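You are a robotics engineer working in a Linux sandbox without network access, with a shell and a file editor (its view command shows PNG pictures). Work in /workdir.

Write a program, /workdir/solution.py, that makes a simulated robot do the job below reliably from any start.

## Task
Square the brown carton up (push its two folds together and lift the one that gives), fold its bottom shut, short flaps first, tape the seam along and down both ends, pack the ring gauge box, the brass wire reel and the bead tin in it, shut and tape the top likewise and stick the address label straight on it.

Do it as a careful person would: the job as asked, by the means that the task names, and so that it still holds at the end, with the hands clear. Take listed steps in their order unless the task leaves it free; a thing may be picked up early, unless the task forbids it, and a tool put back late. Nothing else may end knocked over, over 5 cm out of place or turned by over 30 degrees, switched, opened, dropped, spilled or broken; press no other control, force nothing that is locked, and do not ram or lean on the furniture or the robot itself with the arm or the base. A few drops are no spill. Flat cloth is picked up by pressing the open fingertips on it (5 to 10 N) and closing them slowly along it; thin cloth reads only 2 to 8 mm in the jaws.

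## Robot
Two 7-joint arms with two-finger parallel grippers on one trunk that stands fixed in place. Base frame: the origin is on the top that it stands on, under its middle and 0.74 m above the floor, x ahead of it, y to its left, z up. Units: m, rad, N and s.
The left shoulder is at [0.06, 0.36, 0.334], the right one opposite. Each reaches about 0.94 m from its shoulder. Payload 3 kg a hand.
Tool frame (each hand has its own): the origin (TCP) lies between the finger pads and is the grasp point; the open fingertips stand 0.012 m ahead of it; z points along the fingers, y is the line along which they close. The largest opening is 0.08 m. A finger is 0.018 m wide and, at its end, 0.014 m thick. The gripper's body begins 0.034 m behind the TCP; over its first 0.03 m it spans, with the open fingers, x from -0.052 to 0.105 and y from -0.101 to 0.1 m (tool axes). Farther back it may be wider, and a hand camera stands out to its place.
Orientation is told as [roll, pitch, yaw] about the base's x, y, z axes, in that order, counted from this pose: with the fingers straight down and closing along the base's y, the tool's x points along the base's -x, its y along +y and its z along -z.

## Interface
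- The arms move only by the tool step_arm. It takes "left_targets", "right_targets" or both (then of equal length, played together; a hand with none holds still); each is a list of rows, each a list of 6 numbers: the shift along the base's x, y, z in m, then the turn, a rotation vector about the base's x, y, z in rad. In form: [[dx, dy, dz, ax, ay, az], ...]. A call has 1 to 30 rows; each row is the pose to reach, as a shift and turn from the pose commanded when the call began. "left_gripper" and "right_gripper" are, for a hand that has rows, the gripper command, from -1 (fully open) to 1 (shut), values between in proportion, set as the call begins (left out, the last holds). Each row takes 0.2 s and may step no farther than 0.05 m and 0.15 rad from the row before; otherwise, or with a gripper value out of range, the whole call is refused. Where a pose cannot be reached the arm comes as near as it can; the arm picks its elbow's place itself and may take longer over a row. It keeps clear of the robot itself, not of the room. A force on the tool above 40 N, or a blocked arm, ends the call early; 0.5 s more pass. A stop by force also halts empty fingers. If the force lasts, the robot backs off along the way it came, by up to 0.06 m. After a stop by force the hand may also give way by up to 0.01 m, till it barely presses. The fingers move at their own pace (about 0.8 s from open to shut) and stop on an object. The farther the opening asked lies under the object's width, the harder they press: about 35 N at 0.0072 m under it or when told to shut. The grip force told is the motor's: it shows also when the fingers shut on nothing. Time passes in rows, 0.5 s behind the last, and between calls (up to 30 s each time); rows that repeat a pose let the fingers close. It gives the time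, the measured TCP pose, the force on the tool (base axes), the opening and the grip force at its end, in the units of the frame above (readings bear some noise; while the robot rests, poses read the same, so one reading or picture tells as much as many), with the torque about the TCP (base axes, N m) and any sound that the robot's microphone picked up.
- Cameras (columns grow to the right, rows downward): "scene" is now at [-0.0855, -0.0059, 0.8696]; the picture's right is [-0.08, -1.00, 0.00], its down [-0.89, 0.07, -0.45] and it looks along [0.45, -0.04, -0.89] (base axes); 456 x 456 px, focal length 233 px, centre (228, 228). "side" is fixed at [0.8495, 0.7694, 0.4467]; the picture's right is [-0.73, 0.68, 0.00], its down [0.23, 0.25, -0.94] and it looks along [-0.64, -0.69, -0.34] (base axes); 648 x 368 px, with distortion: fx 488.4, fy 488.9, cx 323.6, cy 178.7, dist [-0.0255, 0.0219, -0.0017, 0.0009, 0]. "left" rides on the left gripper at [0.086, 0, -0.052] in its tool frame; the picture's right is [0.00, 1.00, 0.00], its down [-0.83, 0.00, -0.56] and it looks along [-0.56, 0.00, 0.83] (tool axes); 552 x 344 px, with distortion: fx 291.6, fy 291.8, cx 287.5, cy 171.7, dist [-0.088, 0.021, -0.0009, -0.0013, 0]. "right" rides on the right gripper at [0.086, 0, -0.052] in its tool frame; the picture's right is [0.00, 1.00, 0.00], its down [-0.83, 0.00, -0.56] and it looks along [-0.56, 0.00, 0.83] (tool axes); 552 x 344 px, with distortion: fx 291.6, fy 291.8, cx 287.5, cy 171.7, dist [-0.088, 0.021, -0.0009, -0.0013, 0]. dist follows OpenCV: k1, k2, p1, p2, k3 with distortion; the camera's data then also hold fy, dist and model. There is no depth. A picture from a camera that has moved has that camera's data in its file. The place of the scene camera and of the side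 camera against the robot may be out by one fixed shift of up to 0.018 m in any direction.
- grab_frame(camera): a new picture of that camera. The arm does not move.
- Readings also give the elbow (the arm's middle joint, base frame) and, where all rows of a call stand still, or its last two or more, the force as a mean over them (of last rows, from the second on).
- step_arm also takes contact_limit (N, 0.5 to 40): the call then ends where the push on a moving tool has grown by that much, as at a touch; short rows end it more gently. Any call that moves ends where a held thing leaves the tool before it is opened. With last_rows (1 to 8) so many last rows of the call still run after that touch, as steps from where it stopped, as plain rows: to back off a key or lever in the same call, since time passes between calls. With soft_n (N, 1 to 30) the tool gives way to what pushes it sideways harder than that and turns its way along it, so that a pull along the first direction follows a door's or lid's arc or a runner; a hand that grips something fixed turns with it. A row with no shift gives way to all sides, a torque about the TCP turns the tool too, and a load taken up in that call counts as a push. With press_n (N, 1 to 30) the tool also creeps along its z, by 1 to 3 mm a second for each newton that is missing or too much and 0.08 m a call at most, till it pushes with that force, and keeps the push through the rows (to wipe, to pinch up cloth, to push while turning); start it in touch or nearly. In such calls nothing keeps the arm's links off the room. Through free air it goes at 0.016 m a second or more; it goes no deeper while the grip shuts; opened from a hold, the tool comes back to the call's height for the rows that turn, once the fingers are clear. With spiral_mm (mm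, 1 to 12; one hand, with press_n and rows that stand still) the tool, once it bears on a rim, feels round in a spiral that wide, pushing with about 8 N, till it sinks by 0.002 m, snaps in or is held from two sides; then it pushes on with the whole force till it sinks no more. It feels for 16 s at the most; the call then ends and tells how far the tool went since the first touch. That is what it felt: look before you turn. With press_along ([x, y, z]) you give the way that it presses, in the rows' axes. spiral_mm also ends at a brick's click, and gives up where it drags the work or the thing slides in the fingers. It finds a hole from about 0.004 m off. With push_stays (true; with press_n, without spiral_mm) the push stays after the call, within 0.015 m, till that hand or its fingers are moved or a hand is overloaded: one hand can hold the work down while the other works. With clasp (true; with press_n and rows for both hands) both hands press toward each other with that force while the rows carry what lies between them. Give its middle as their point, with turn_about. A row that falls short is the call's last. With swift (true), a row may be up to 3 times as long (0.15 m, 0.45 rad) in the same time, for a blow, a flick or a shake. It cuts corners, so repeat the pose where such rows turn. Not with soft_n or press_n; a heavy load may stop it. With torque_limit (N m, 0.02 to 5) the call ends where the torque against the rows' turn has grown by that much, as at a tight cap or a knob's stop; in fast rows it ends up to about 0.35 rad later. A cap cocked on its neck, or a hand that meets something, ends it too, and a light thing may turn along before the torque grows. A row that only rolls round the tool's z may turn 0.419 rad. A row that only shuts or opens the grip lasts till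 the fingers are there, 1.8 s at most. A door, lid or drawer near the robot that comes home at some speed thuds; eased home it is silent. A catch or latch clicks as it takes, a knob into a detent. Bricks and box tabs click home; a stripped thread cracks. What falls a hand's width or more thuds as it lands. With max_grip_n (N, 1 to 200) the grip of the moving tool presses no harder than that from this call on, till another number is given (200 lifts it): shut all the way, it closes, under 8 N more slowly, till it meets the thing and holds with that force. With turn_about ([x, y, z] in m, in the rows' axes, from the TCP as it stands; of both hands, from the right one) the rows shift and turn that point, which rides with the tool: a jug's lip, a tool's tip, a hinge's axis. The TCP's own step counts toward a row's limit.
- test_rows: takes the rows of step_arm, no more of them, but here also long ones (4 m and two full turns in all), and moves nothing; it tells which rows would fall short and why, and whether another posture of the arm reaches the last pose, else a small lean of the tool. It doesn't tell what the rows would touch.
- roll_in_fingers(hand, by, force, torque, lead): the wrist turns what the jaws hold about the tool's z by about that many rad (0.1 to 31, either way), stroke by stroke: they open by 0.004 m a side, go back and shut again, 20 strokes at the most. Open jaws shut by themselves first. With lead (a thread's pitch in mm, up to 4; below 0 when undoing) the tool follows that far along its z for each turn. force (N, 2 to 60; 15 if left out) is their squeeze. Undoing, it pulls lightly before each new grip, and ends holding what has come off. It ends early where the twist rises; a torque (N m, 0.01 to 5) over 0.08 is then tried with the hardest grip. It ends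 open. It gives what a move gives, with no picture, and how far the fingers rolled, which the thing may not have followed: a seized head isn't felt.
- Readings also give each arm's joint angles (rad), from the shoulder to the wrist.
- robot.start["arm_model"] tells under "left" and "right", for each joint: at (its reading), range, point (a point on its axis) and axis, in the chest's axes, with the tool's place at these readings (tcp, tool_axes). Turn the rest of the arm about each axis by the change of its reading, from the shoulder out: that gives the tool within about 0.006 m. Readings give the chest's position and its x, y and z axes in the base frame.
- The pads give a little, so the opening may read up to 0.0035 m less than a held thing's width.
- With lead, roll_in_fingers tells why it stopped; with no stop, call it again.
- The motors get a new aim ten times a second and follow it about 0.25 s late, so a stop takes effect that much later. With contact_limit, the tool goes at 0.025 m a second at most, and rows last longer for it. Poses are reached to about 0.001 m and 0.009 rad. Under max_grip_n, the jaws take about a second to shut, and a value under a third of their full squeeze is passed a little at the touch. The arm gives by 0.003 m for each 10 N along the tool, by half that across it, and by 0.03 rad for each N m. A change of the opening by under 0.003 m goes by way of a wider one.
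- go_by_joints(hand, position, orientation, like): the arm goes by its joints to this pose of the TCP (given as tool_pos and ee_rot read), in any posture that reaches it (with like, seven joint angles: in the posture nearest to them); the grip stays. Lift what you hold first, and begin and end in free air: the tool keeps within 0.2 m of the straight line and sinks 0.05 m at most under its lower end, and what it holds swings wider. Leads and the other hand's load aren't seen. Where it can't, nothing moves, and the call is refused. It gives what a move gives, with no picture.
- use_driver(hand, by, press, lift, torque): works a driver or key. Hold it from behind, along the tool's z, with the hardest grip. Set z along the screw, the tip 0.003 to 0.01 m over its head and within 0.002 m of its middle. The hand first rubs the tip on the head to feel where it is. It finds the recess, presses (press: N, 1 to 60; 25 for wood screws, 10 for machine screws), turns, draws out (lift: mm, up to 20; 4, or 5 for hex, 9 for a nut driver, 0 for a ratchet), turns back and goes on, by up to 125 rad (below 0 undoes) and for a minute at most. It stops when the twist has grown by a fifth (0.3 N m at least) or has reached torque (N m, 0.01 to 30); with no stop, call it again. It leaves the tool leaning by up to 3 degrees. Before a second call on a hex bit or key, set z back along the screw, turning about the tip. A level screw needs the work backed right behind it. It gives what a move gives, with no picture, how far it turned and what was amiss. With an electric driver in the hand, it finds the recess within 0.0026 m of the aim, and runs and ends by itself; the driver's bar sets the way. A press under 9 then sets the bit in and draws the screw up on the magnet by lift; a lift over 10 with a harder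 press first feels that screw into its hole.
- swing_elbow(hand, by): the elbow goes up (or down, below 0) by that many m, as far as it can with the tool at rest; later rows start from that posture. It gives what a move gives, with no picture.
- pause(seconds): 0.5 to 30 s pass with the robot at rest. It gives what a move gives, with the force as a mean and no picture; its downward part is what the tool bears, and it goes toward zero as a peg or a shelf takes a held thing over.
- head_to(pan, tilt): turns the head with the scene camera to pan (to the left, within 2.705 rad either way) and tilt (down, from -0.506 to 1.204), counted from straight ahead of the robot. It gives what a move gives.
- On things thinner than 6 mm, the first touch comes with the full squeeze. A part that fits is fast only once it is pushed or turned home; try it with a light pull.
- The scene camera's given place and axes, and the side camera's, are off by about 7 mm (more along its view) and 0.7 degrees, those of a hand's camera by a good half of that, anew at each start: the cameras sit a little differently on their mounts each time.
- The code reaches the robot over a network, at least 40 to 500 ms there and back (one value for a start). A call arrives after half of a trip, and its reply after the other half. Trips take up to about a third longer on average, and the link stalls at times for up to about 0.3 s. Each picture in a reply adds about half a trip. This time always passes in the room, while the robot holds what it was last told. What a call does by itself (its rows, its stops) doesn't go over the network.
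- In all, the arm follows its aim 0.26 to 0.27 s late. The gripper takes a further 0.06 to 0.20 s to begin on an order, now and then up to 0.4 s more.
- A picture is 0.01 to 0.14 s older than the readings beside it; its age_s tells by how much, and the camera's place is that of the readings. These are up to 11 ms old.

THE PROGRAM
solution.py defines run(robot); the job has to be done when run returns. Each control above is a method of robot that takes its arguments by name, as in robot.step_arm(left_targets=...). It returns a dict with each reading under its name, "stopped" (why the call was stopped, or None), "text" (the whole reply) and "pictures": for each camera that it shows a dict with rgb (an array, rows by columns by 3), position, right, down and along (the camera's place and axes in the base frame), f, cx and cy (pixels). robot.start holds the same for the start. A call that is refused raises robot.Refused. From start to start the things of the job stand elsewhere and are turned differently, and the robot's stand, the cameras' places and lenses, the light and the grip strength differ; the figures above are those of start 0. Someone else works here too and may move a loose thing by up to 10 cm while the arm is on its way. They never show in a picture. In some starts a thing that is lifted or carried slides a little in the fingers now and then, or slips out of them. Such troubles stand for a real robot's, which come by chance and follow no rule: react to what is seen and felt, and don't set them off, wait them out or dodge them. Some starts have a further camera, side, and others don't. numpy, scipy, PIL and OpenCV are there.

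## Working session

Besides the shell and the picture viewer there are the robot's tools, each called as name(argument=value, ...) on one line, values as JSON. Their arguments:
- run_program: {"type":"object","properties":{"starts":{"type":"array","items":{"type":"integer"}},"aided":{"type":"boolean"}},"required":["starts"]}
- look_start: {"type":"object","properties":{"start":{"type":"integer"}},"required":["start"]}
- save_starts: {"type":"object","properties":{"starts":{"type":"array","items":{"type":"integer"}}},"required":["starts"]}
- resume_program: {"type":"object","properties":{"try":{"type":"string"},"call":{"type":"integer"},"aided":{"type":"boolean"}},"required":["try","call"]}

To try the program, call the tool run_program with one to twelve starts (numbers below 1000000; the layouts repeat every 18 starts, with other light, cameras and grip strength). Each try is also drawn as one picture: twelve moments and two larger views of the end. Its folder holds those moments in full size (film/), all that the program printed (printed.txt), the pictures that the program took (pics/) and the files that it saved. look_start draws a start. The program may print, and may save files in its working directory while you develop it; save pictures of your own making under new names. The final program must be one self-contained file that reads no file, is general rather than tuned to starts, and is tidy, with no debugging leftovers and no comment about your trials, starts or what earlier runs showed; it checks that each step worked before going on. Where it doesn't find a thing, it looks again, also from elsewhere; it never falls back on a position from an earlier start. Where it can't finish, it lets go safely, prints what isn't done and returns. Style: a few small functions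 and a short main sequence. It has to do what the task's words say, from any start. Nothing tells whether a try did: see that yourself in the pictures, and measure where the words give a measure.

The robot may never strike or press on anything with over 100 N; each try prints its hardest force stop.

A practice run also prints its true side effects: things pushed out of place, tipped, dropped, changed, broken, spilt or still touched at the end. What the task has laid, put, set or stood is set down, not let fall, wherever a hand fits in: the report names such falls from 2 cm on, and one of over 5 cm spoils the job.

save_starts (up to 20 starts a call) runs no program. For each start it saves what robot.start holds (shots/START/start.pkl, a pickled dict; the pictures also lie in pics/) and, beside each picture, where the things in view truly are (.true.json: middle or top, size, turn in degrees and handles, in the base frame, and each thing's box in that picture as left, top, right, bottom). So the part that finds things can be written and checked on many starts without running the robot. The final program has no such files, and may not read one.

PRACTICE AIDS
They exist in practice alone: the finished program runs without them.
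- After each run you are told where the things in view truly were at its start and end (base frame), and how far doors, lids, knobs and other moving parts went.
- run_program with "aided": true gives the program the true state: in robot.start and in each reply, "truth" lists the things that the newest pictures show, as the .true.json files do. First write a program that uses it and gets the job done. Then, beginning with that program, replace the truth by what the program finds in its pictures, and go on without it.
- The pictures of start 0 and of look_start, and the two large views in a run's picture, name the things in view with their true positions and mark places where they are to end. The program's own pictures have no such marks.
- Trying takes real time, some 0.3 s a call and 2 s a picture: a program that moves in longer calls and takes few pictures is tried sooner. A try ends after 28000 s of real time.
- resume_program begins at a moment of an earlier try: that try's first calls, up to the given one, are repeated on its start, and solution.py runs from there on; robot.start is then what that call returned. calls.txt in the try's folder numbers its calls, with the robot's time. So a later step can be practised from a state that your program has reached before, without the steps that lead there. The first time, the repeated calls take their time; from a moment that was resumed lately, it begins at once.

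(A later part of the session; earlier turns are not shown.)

```bash
cd /workdir
for r in 011 015 018; do echo "== $r"; cat runs/${r}_start7/solution.py; done; cut -c1-200 runs/011_start7/printed.txt; cat dev/geo.py
```

```text
== 011
import sys; sys.path.insert(0,'/workdir/dev')
from lib import *
def run(robot):
    b=Bot(robot)
    RL=rot(Y,30)@DOWN; RR=frame(V(0,0,-1),x=V(0,-1,0))
    b.path({'left':[(V(0.45,0.45,0.25),RL)]*3,'right':[(V(0.35,0.0,0.2),RR),(V(0.254,0.17,0.15),None),(V(0.254,0.17,0.03),None)]},grip={'left':0.0,'right':0.06},quiet=True)
    b.by('right',V(0,0,-0.012),step=0.001,contact_limit=4)
    b.path({'right':[(None,None)]*5+[(b.cmd['right'][0]+V(0.04,-0.04,0),None)]},step=0.01,press_n=8)
    b.by('right',V(0,0,0.04),grip=0,quiet=True)
    T=carton_state(b,('side','scene'),'a'); c=T['brown carton inside']['top']; A=V(c[0]-0.045,c[1]-0.105,0)
    b.path({'left':[(A+V(0.01,0.385,0.15),None),(A+V(0.01,0.385,0.03),None)],'right':[(A+V(0,-0.025,0.08),None),(A+V(0,-0.025,0.03),None)]},grip={'left':0.002,'right':0.002},quiet=True)
    b.path({'left':[(A+V(0.01,0.385,0.0165),None),(A+V(0.01,0.375,0.0165),None)],'right':[(A+V(0,-0.025,0.0135),None),(A+V(0,-0.009,0.0135),None)]},step=0.005)
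    b.path({'left':[(None,None)]*8,'right':[(None,None)]*8},clasp=True,press_n=20)
    p0=b.cmd['left'][0].copy()
    def arc(th):
        t=np.radians(th); back=min(0,-0.004/np.sin(t)+(0.056 if th<90 else 0.092)/np.tan(t)-0.044)
        return p0+V(0,0.15*(np.cos(t)-1)+0.004*np.sin(t)-back,0.15*np.sin(t)-0.005-np.interp(th,[35,80],[0,0.012]))
    b.path({'left':[(arc(th),None) for th in (4,6,8,10,12,14)],'right':[(None,None)]*6},clasp=True,press_n=20)
    b.path({'left':[(b.cmd['left'][0]+arc(th)-arc(14),None) for th in (16,18,20,22,24,26)],'right':[(None,None)]*6},clasp=True,press_n=10)
    carton_state(b,('side',),'b26'); print(arc(26))
    for ths in ((30,35,40,45,50),(55,60,65,70),(75,80,85,90),(93,96,99)):
        b.path({'left':[(arc(th),None) for th in ths],'right':[(None,None)]*len(ths)},step=0.006)
        carton_state(b,('side',),f'b{ths[-1]}')
    b.path({'left':[(b.cmd['left'][0]+V(0,0.07,0),None)],'right':[(b.cmd['right'][0]+V(0,-0.01,0),None)]},step=0.01)
    b.path({'left':[(b.cmd['left'][0]+V(0.05,0.04,0.1),None)],'right':[(b.cmd['right'][0]+V(0.05,-0.04,0.2),None)]},quiet=True)
    carton_state(b,('side','scene'),'c'); b.call('pause',seconds=20);carton_state(b,('side',))
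== 015
import sys; sys.path.insert(0,'/workdir/dev')
from box import *
def run(robot):
    b=Bot(robot)
    c,psi,th=state(b,None); G=rot(Z,psi-90+(th-90)/2); el=rot(Z,psi)@X
    def push(ph,L=0.035,out=0.0,up=0.0):
        o={}
        for h,s in (('left',1),('right',-1)):
            R=G@rot(X,-s*40)@rot(Y,20)@DOWN; n=s*G@Y; H=c+0.105*s*el+G@V(-0.015,0,0.173)
            d=cd(ph)*Z-sd(ph)*n; m=cd(ph)*n+sd(ph)*Z
            o[h]=(touch(H+L*d+0.004*m,m,R)+out*n+up*Z,R)
        return o
    go(b,[push(0,out=0.04,up=0.1),push(0,out=0.02)],grip={'left':0,'right':0})
    last=0
    for top,hold in ((85,0),(125,0),(125,15)):
        if not go(b,[push(a) for a in range(last,top+1,5)]+[push(top)]*2,tag=f'{top}'): return
        carton_state(b,('side','right'),f'p{top}')
        if hold: b.call('pause',seconds=hold); b.show('left')
        last=top-70
        go(b,[push(a) for a in range(top,last,-10)],quiet=True); carton_state(b,('side','right'),f'r{top}')
    b.call('pause',seconds=15); carton_state(b,('side','right'))
    go(b,[push(0,out=0.02,up=0.1)],quiet=True)
== 018
import sys; sys.path.insert(0,'/workdir/dev')
from box import *
def run(robot):
    b=Bot(robot); rim=0.177
    c,psi,th=state(b,None); G=rot(Z,psi-90+(th-90)/2)
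    b.path({'left':[(V(0.46,0.15,0.33),frame(-Z,x=Y))],'right':[(V(0.27,-0.03,0.33),DOWN)]},grip={'left':0.06,'right':0.08},quiet=True)
    Rr=G@rot(Y,-6)@DOWN; pr=c+G@V(-0.033,0,rim+0.008)
    E=lambda s,ph,**k: edge(c,G,s,ph,rim,np.interp(ph,[15,45],[15,32] if s>0 else [12,15]),**k)
    b.path({'left':[E(1,0,up=0.05,out=0.02),E(1,0,up=0.01)],'right':[(pr+0.1*Z,Rr),(pr+0.04*Z,Rr)]},quiet=True)
    b.go('right',pr,step=0.008); carton_state(b,('side','right','scene'),'B')
    for a0,a1 in ((0,10),(15,25),(30,45)):
        ok=b.path({'left':[E(1,a) for a in range(a0,a1+1,5)]},step=0.005,tag=f'{a1}'); carton_state(b,('side','left'),f'C{a1}')
        if not ok: return
    b.by('right',0.1*Z,step=0.02,quiet=True)
    b.path({'right':[E(-1,0,up=0.04,out=0.02)]},grip={'right':0.06},quiet=True)
    b.path({'left':[E(1,a) for a in range(50,91,5)]},step=0.005,tag='90'); carton_state(b,('side','left'),'D')
    b.path({'left':[E(1,a) for a in range(80,39,-10)]+[E(1,40,out=0.05,up=0.05)]},quiet=True)
    c,psi,th=state(b,'D2'); G=rot(Z,psi-90+(th-90)/2)
    b.path({'right':[E(-1,-4,up=0.01)]},quiet=True)
    for a0,a1 in ((-4,11),(15,45),(50,90)):
        ok=b.path({'right':[E(-1,a) for a in range(a0,a1+1,5)]},step=0.005,tag=f'{a1}'); carton_state(b,('side','right'),f'E{a1}')
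        if not ok: return
    b.path({'right':[E(-1,a) for a in range(80,39,-10)]+[E(-1,40,up=0.05)]},quiet=True)
    state(b,'F')
[2]  R p=[0.2544 0.1702 0.0249] r=[0.0 -0.0 1.57] F=[0.0 -0.3 0.5] T=[0.0 -0.05 -0.01] o=0.0602 q=[0.8 0.6 0.4 2.1 -0.5 0.5 -0.0] stopped in row 8 (right hand): changed by as much as was asked 
[3]  R p=[0.2932 0.1327 0.0246] r=[0.0 -0.01 1.57] F=[-2.4 2.4 9.2] T=[0.1 -0.05 0.04] o=0.06 q=[0.7 0.6 0.3 2.2 -0.5 0.4 -0.1]  
   CARTON a backb=0 backt=0 back=178 frontb=0 frontt=0 leftb=0 leftt=0 left=2 ([0.291, 0.098, 0.002], 90.0, 0) ([0.335, 0.098, 0.079], 90.0)
[8]  L p=[0.2998 0.3753 0.016] r=[0.0 0.52 -0.0] F=[0.1 -0.7 0.2] T=[0.0 0.0 0.01] o=0.0021 q=[0.0 0.3 -0.1 2.8 -0.0 0.6 -0.0] stopped in row 7 (right hand): passed its limit at 40 N 
[8]  R p=[0.2902 -0.03 0.0127] r=[0.0 0.0 1.57] F=[0.9 3.2 -3.0] T=[-0.25 0.11 0.02] o=0.002 q=[0.6 0.4 0.2 2.6 -0.6 0.1 -0.2] stopped in row 7 (right hand): passed its limit at 40 N 
[9]  L p=[0.2992 0.3609 0.0161] r=[0.01 0.52 0.0] F=[-0.1 19.5 0.3] T=[0.14 -0.02 -0.07] o=0.0005 q=[0.0 0.3 -0.0 2.8 0.0 0.6 -0.0]  
[9]  R p=[0.2915 -0.0211 0.0123] r=[0.0 0.01 1.56] F=[-0.8 -20.0 6.0] T=[-0.12 -0.03 -0.02] o=0.002 q=[0.6 0.4 0.2 2.6 -0.6 0.2 -0.2]  
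[10]  L p=[0.2996 0.3567 0.0478] r=[0.0 0.52 0.0] F=[0.7 18.0 2.9] T=[0.13 0.09 -0.07] o=0.0005 q=[0.1 0.1 -0.0 2.8 0.0 0.7 0.0]  
[10]  R p=[0.2915 -0.0211 0.0123] r=[0.0 0.01 1.56] F=[-0.4 -19.3 5.7] T=[-0.07 -0.1 -0.02] o=0.002 q=[0.6 0.4 0.2 2.6 -0.6 0.2 -0.2]  
[11]  L p=[0.2996 0.3483 0.0772] r=[0.0 0.52 -0.0] F=[-0.5 6.1 0.5] T=[0.03 0.02 -0.04] o=0.001 q=[0.1 0.0 -0.0 2.9 0.0 0.8 0.0]  
[11]  R p=[0.2915 -0.0212 0.0123] r=[0.0 0.0 1.56] F=[-0.1 -9.1 2.8] T=[-0.06 -0.03 -0.02] o=0.002 q=[0.6 0.4 0.2 2.6 -0.6 0.2 -0.2]  
   CARTON b26 backb=0 backt=0 back=154 frontb=0 frontt=0 leftb=0 leftt=0 left=26 rightb=-0 ([0.29, 0.094, 0.002], 89.0, 0) None
[0.2992 0.3475 0.0769]
[13]  L p=[0.2997 0.3138 0.1236] r=[0.0 0.53 -0.0] F=[-1.2 9.5 8.6] T=[0.01 0.06 -0.07] o=0.0006 q=[0.1 -0.2 0.0 2.9 0.1 1.0 0.1]  
[13]  R p=[0.2915 -0.0213 0.0123] r=[0.0 0.0 1.57] F=[-0.9 -9.1 3.0] T=[-0.02 -0.04 0.01] o=0.002 q=[0.6 0.4 0.2 2.6 -0.6 0.2 -0.2]  
   CARTON b50 backb=0 backt=0 back=131 frontb=0 frontt=0 leftb=0 leftt=0 left=49 rightb=-0 right=49 ([0.29, 0.094, 0.002], 89.0, 0) None
[15]  L p=[0.2993 0.2961 0.1428] r=[0.01 0.52 -0.0] F=[-0.2 14.3 0.7] T=[0.13 0.01 -0.07] o=0.0003 q=[0.1 -0.2 0.1 2.8 0.1 1.0 0.1]  
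[15]  R p=[0.2921 -0.0229 0.0149] r=[0.0 -0.04 1.57] F=[-1.5 -18.5 10.2] T=[1.37 -0.07 0.03] o=0.002 q=[0.6 0.4 0.2 2.6 -0.6 0.1 -0.2]  
   CARTON b70 backb=0 backt=0 back=123 frontb=0 frontt=0 leftb=0 leftt=0 left=57 rightb=-0 right=57 ([0.29, 0.098, 0.004], 89.0, 1) None
[17]  L p=[0.2995 0.276 0.1515] r=[0.01 0.53 -0.0] F=[-0.3 8.4 2.4] T=[0.03 0.05 -0.06] o=0.0011 q=[0.2 -0.2 0.1 2.8 0.2 1.1 0.1] stopped in row 8 (right hand): passed its limit at 42 N 
[17]  R p=[0.2923 -0.0289 0.0191] r=[-0.0 -0.09 1.56] F=[-0.5 -9.3 6.2] T=[0.76 -0.03 0.03] o=0.002 q=[0.6 0.4 0.2 2.7 -0.6 0.0 -0.2] stopped in row 8 (right hand): passed its limit at 42 N 
   CARTON b90 backb=0 backt=0 back=111 frontb=0 frontt=0 leftb=0 leftt=0 left=69 rightb=-0 right=69 ([0.291, 0.101, 0.002], 90.0, 0) None
[19]  L p=[0.3002 0.2569 0.1521] r=[0.01 0.53 -0.0] F=[-1.6 20.4 17.2] T=[-0.16 -0.15 0.13] o=0.0 q=[0.2 -0.2 0.1 2.8 0.2 1.1 0.2]  
[19]  R p=[0.2921 -0.034 0.0198] r=[-0.0 -0.11 1.56] F=[-2.8 -26.9 9.1] T=[1.82 -0.08 0.07] o=0.002 q=[0.6 0.4 0.2 2.7 -0.6 -0.0 -0.2]  
   CARTON b99 backb=0 backt=0 back=104 frontb=0 frontt=0 leftb=0 leftt=0 left=76 rightb=-0 right=76 ([0.291, 0.101, 0.002], 89.0, 0) None
[21]  L p=[0.2988 0.3232 0.1468] r=[0.01 0.53 -0.0] F=[0.2 -0.2 0.1] T=[-0.01 0.0 0.02] o=0.0019 q=[0.1 -0.2 0.0 2.9 0.1 1.1 0.1]  
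[21]  R p=[0.2925 -0.0372 0.0168] r=[-0.0 -0.07 1.56] F=[-0.2 0.6 0.1] T=[0.01 -0.04 0.0] o=0.002 q=[0.6 0.4 0.2 2.7 -0.6 0.0 -0.2]  
   CARTON c backb=0 backt=0 back=154 frontb=0 frontt=0 leftb=0 leftt=0 left=26 rightb=-0 rightt=-0 ([0.29, 0.083, 0.002], 90.0, 0) ([0.335, 0.083, 0.079], 90.0)
   CARTON None backb=0 backt=0 back=154 frontb=0 leftb=0 leftt=0 left=26 rightb=-0 rightt=-0 ([0.29, 0.083, 0.002], 90.0, 0) ([0.335, 0.083, 0.079], 90.0)
"""box models + sampled clearance"""
from lib import *
import itertools
def box(lo,hi,R=np.eye(3),p=np.zeros(3)):
    lo,hi=V(*lo),V(*hi); return (p+R@((lo+hi)/2),R,np.abs(hi-lo)/2)
def hand(p,R,opening=0.0,fingers=True):
    o=opening/2; d={'body':((-.023,-.1,-.105),(.023,.1,-.034)),'blk':((-.053,-.02,-.083),(-.02,.02,-.046)),'cam':((.075,-.02,-.083),(.11,.02,-.05)),'stalk':((.02,-.008,-.105),(.08,.008,-.08)),
      'wrist':((-.044,-.02,-.25),(.044,.02,-.107)),'wrist2':((-.02,-.044,-.25),(.02,.044,-.107)),'wrist3':((-.035,-.035,-.25),(.035,.035,-.107))}
    if fingers:
        for s in (1,-1):
            d[f'tip{s}']=((-.009,s*o,-.008),(.009,s*(o+.014),.012)); d[f'fin{s}']=((-.01,s*(o+.006),-.034),(.01,s*(o+.025),-.014))
    return {k:box(a,b,R,p) for k,(a,b) in d.items()}
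def pts(b,n=0.012):
    c,R,h=b; g=[np.linspace(-v,v,max(2,int(2*v/n)+1)) for v in h]; P=np.array(np.meshgrid(*g)).reshape(3,-1).T
    P=P[(np.abs(np.abs(P)-h)<1e-9).any(1)]; return P@R.T+c
def sdf(b,P):
    c,R,h=b; q=np.abs((P-c)@R)-h; return np.linalg.norm(np.maximum(q,0),axis=1)+np.minimum(q.max(1),0)
def gap(A,B,skip=()):
    out=(9,'','')
    for k,a in A.items():
        if k.startswith(skip): continue
        for l,b in B.items():
            if l.startswith(skip) or np.linalg.norm(a[0]-b[0])-np.linalg.norm(a[2])-np.linalg.norm(b[2])>out[0]: continue
            out=min(out,(round(float(min(sdf(b,pts(a,.007)).min(),sdf(a,pts(b,.007)).min())),4),k,l))
    return out
def low(A): return min((round(float(c[2]-np.abs(R[2])@h),4),k) for k,(c,R,h) in A.items())
def carton(c,psi=90,rim=0.177,short=(0,0),long=(0,0)):
    """standing carton; rim = long flap hinge height; short=(-y end,+y end), long=(front,back) fold angles"""
    G=rot(Z,psi-90); c=V(c[0],c[1],0); d={}
    for s,a in zip((-1,1),short):
        d[f'swall{s}']=box((-.079,s*.105,0),(.079,s*.109,rim-.004),G,c)
        d[f'sflap{s}']=box((-.073,0,0),(.073,s*.004,.075),G@rot(X,s*a),c+G@V(0,s*.105,rim-.004))
    for s,a in zip((1,-1),long):
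        d[f'lwall{s}']=box((s*.075,-.109,0),(s*.079,.109,rim),G,c)
        d[f'lflap{s}']=box((0,-.105,0),(s*.004,.105,.075),G@rot(Y,-s*a),c+G@V(s*.075,0,rim))
    return d
```

```bash
cd /workdir; ls; ls dev runs
```

```text
dev
pics
runs
shots
solution.py
start0
dev:
__pycache__
box.py
crop.py
fit.py
geo.py
kin.py
lib.py
mont.py
vis.py

runs:
002_start0
003_start0
004_start0
005_start0
006_start0
007_start0
008_start7
009_start7
010_start7
011_start7
012_start7
013_start7
014_start7
015_start7
016_start7
017_start7
018_start7
019_start7
020_start7
021_start7
022_start7
023_start7
024_start7
025_start7
026_start7
```

```bash
cd /workdir; cat dev/lib.py dev/box.py
```

```text
import numpy as np, cv2, json
from scipy.spatial.transform import Rotation as Rot
np.set_printoptions(precision=4, suppress=True, linewidth=200)
DOWN = np.diag([-1.0, 1.0, -1.0])
X, Y, Z = np.eye(3)
def V(*a): return np.array(a, float)
def unit(v):
    v = np.asarray(v, float); return v / np.linalg.norm(v)
def rot(axis, deg): return Rot.from_rotvec(unit(axis) * np.radians(deg)).as_matrix()
def rotvec(R): return Rot.from_matrix(R).as_rotvec()
def frame(z, x=None, y=None):
    z = unit(z)
    if x is not None:
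        x = unit(np.asarray(x, float) - z * np.dot(x, z)); y = np.cross(z, x)
    else:
        y = unit(np.asarray(y, float) - z * np.dot(y, z)); x = np.cross(y, z)
    return np.column_stack([x, y, z])
class Bot:
    def __init__(s, robot):
        s.r = robot; s.last = robot.start; s.cmd = {}; s.n = 0
        for h in ('left', 'right'): s.sync(h)
    def pose(s, h):
        return np.array(s.last[h + '_tool_pos'], float), Rot.from_euler('xyz', s.last[h + '_ee_rot']).as_matrix() @ DOWN
    def sync(s, h): s.cmd[h] = s.pose(h)
    def force(s, h): return np.array(s.last[h + '_contact_force'])
    def call(s, name, **k):
        r = getattr(s.r, name)(**k); s.n += 1
        if 'left_tool_pos' in r:
            s.last = r
            with open('q.log', 'a') as f: f.write(json.dumps([s.n, name, r['left_joint angles'], r['right_joint angles']]) + '\n')
        return r
    def show(s, h, tag=''):
        L = s.last; f = lambda k, n: np.round(L[h + k], n).tolist()
        why = (L['stopped'] or '').split(';')[0].replace('the force on the tool ', '').replace(' (the readings are from after the stop)', '')[:90]
        print(f"[{s.n}] {tag} {h[0].upper()} p={f('_tool_pos', 4)} r={f('_ee_rot', 2)} F={f('_contact_force', 1)} T={f('_torque', 2)} o={L[h+'_opening']} q={f('_joint angles', 1)}".replace(', ', ' '), why, s.extra(L))
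    def extra(s, L):
        return ' '.join(l[:200] for l in L['text'].split('\n') if not l.startswith(('left_', 'right_', 'time', 'chest', 'head pan', 'left joints allow', 'right joints allow', 'stops so far', 'stopped')))
    def path(s, paths, grip=None, step=0.04, turn=0.12, tag='', quiet=False, **k):
        """paths: {hand: [(p,R),...]} equal number of waypoints"""
        hs = list(paths); rows = {h: [] for h in hs}
        cur = {h: s.cmd[h] for h in hs}
        for i in range(len(paths[hs[0]])):
            nxt = {h: tuple(c if a is None else np.asarray(a, float) for a, c in zip(paths[h][i], cur[h])) for h in hs}
            n = max(1, int(np.ceil(max(max(np.linalg.norm(nxt[h][0] - cur[h][0]) / step, np.linalg.norm(rotvec(nxt[h][1] @ cur[h][1].T)) / turn) for h in hs) - 1e-6)))
            for h in hs:
                w = rotvec(nxt[h][1] @ cur[h][1].T)
                rows[h] += [(cur[h][0] + (nxt[h][0] - cur[h][0]) * j / n, Rot.from_rotvec(w * j / n).as_matrix() @ cur[h][1]) for j in range(1, n + 1)]
            cur = nxt
        N = len(rows[hs[0]]); i = 0
        while i < N:
            j = min(N, i + 30)
            for h in hs:
                for m in range(i, j):
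                    if np.linalg.norm(rotvec(rows[h][m][1] @ s.cmd[h][1].T)) > 2.9: j = m; break
            a = dict(k)
            for h in hs:
                p0, R0 = s.cmd[h]
                a[h + '_targets'] = [[*map(float, p - p0), *map(float, rotvec(R @ R0.T))] for p, R in rows[h][i:j]]
                if grip and h in grip: a[h + '_gripper'] = float(np.clip(1 - grip[h] / 0.04, -1, 1))
            r = s.call('step_arm', **a)
            bad = bool(r['stopped'])
            for h in hs:
                s.cmd[h] = rows[h][j - 1]
                if bad or 'press_n' in k or 'soft_n' in k or np.linalg.norm(s.pose(h)[0] - s.cmd[h][0]) > 0.012: s.sync(h)
            if bad: break
            i = j
        if not quiet or bad:
            for h in hs: s.show(h, tag)
        return not bad
    def go(s, h, p=None, R=None, grip=None, **k):
        return s.path({h: [(p, R)]}, None if grip is None else {h: grip}, **k)
    def by(s, h, d, **k): return s.go(h, s.cmd[h][0] + np.asarray(d, float), **k)
    def joints(s, h, p, R, like=None, tag=''):
        k = {} if like is None else {'like': [float(v) for v in like]}
        s.call('go_by_joints', hand=h, position=[float(v) for v in p], orientation=[float(v) for v in Rot.from_matrix(R @ DOWN).as_euler('xyz')], **k)
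        s.sync(h); s.show(h, 'joints ' + tag)
    def pic(s, cam, name=None):
        r = s.call('grab_frame', camera=cam); p = r['pictures'][cam]
        if name:
            cv2.imwrite(name + '.png', p['rgb'][:, :, ::-1])
            json.dump({k: (v.tolist() if hasattr(v, 'tolist') else v) for k, v in p.items() if k != 'rgb'}, open(name + '.json', 'w'))
        s.truth = {t['name']: t for t in r.get('truth', [])}
        return p
CAM_P = V(0.086, 0, -0.052); CAM_R = np.column_stack([V(0, 1, 0), V(-0.827, 0, -0.562), V(-0.562, 0, 0.827)])
def view(target, along, dist, down):
    """tool pose whose camera looks at target along 'along', picture's down near 'down'"""
    Rc = frame(along, y=down); R = Rc @ CAM_R.T
    U, _, Vt = np.linalg.svd(R); R = U @ Vt
    return np.asarray(target) - unit(along) * dist - R @ CAM_P, R
def carton_state(b, cams=('scene',), name=None):
    T = {}
    for c in cams:
        b.pic(c, name and f'{name}_{c}'); T.update(b.truth)
    s = ' '.join(f"{n[13:].replace(' flap','').replace('bottom','b').replace('top','t').replace(' ','_')}={t['now']:.0f}" for n, t in sorted(T.items()) if 'now' in t)
    c = T.get('brown carton'); i = T.get('brown carton inside')
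    print('   CARTON', name, s.replace('_wall','').replace('_',''), c and (c['centre'], c['yaw'], c['tilt']), i and (i['top'], i['yaw']))
    return T
ROLLER = V(-0.142, 0.043, 0)
def gun_tool(roller, u, w, grip_u=0.06, sx=-1):
    """tool pose for gun whose roller centre is at 'roller', axes u (to handle), w (up when lying); tool x = sx*u"""
    u = unit(u); w = unit(w); G = np.column_stack([u, np.cross(w, u), w])
    return np.asarray(roller) + G @ (V(grip_u, 0.017, 0) - ROLLER), frame(-w, x=sx * u)
def gun_truth(b, cam='side', name=None):
    b.pic(cam, name); t = b.truth.get('red tape gun')
    if t:
        p, R = b.pose('left')
        print('   GUN', t['centre'], t['yaw'], t['tilt'], 'centre in tool', R.T @ (np.array(t['centre']) - p), 'handle in tool', R.T @ (np.array(t['handles'][0]) - p), {k: v for k, v in t.items() if k not in ('name', 'centre', 'yaw', 'tilt', 'handles', 'size', 'foot_top_z')})
    new = [t for n, t in b.truth.items() if 'tape' in n and n != 'red tape gun']
    if new: print('   TAPE', new)
    return t
class Gun:
    """tool pose in gun frame"""
    def __init__(s, grip_u=0.06, tilt=15): s.p = V(grip_u, 0.017, 0) - ROLLER; s.R = rot(Y, tilt) @ DOWN
    def tool(s, roller, u, w):
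        u = unit(u); w = unit(w); G = np.column_stack([u, np.cross(w, u), w]); return np.asarray(roller) + G @ s.p, G @ s.R
    def at(s, roller, lean, w=X):
        return s.tool(roller, rot(w, lean) @ Z, w)
    def roller(s, p, R): return p - R @ s.R.T @ s.p
from lib import *
def poses(c,psi,th,o=0.03,be=6,z=0.0):
    el=rot(Z,psi)@X; es=rot(Z,th)@el; out={}
    for h,s in (('left',1),('right',-1)):
        n=s*np.cross(es,Z); up=np.cos(np.radians(be))*Z+np.sin(np.radians(be))*n
        out[h]=(c+s*(0.105*el-o*es)+0.002*n+V(0,0,0.173+z)+0.063*up, frame(-up,x=es))
    return out
def state(b,name,cams=('scene','side','left')):
    T=carton_state(b,cams,name)
    th=T['brown carton left wall']['now'] if 'brown carton left wall' in T else T['brown carton right wall']['now'] if 'brown carton right wall' in T else 180-T['brown carton back wall']['now']
    i=T.get('brown carton inside'); psi=(i or T['brown carton'])['yaw']; el=rot(Z,psi)@X
    if 'brown carton' in T: c=V(*T['brown carton']['centre'])+0.002*rot(Z,90)@el+0.075*rot(Z,th)@el
    else: c=V(*i['top'])+0.075*(rot(Z,th)@el-rot(Z,90)@el)
    c[2]=0; return c,psi,th
def go(b,seq,**k): return b.path({h:[s[h] for s in seq] for h in seq[0]},**k)
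def sd(a): return np.sin(np.radians(a))
def cd(a): return np.cos(np.radians(a))
def touch(point,normal,R,opening=0.0):
    """TCP for which the fingertip block touches the plane (point, outward normal) at 'point'"""
    n=R.T@normal; w=np.clip(-n*6,-1,1)
    return point-R@V(0.009*w[0],(0.014+opening/2)*w[1],0.012)
def edge(c,G,s,ph,rim,lean,R0=None,bite=0.0025,out=0.0,up=0.0,y=0.0):
    """fingertip ends on the free edge of long flap s (+1 front, -1 back) folded by ph"""
    R=G@rot(Y,s*lean)@(frame(-Z,x=s*X) if R0 is None else R0); n=s*G@X; H=c+0.075*n+V(0,0,rim)+y*G@Y
    d=cd(ph)*Z-sd(ph)*n; m=cd(ph)*n+sd(ph)*Z; o=n-R[:,2]*(n@R[:,2])
    e=H+(0.075-np.interp(ph,[15,45],[bite,0]))*d+0.004*m
    return e+np.interp(ph,[30,80],[0.002,0.008])*unit(o)-0.012*R[:,2]+out*n+up*Z+Z*np.interp(ph,[75,90],[0,0.016*sd(lean)]),R
```

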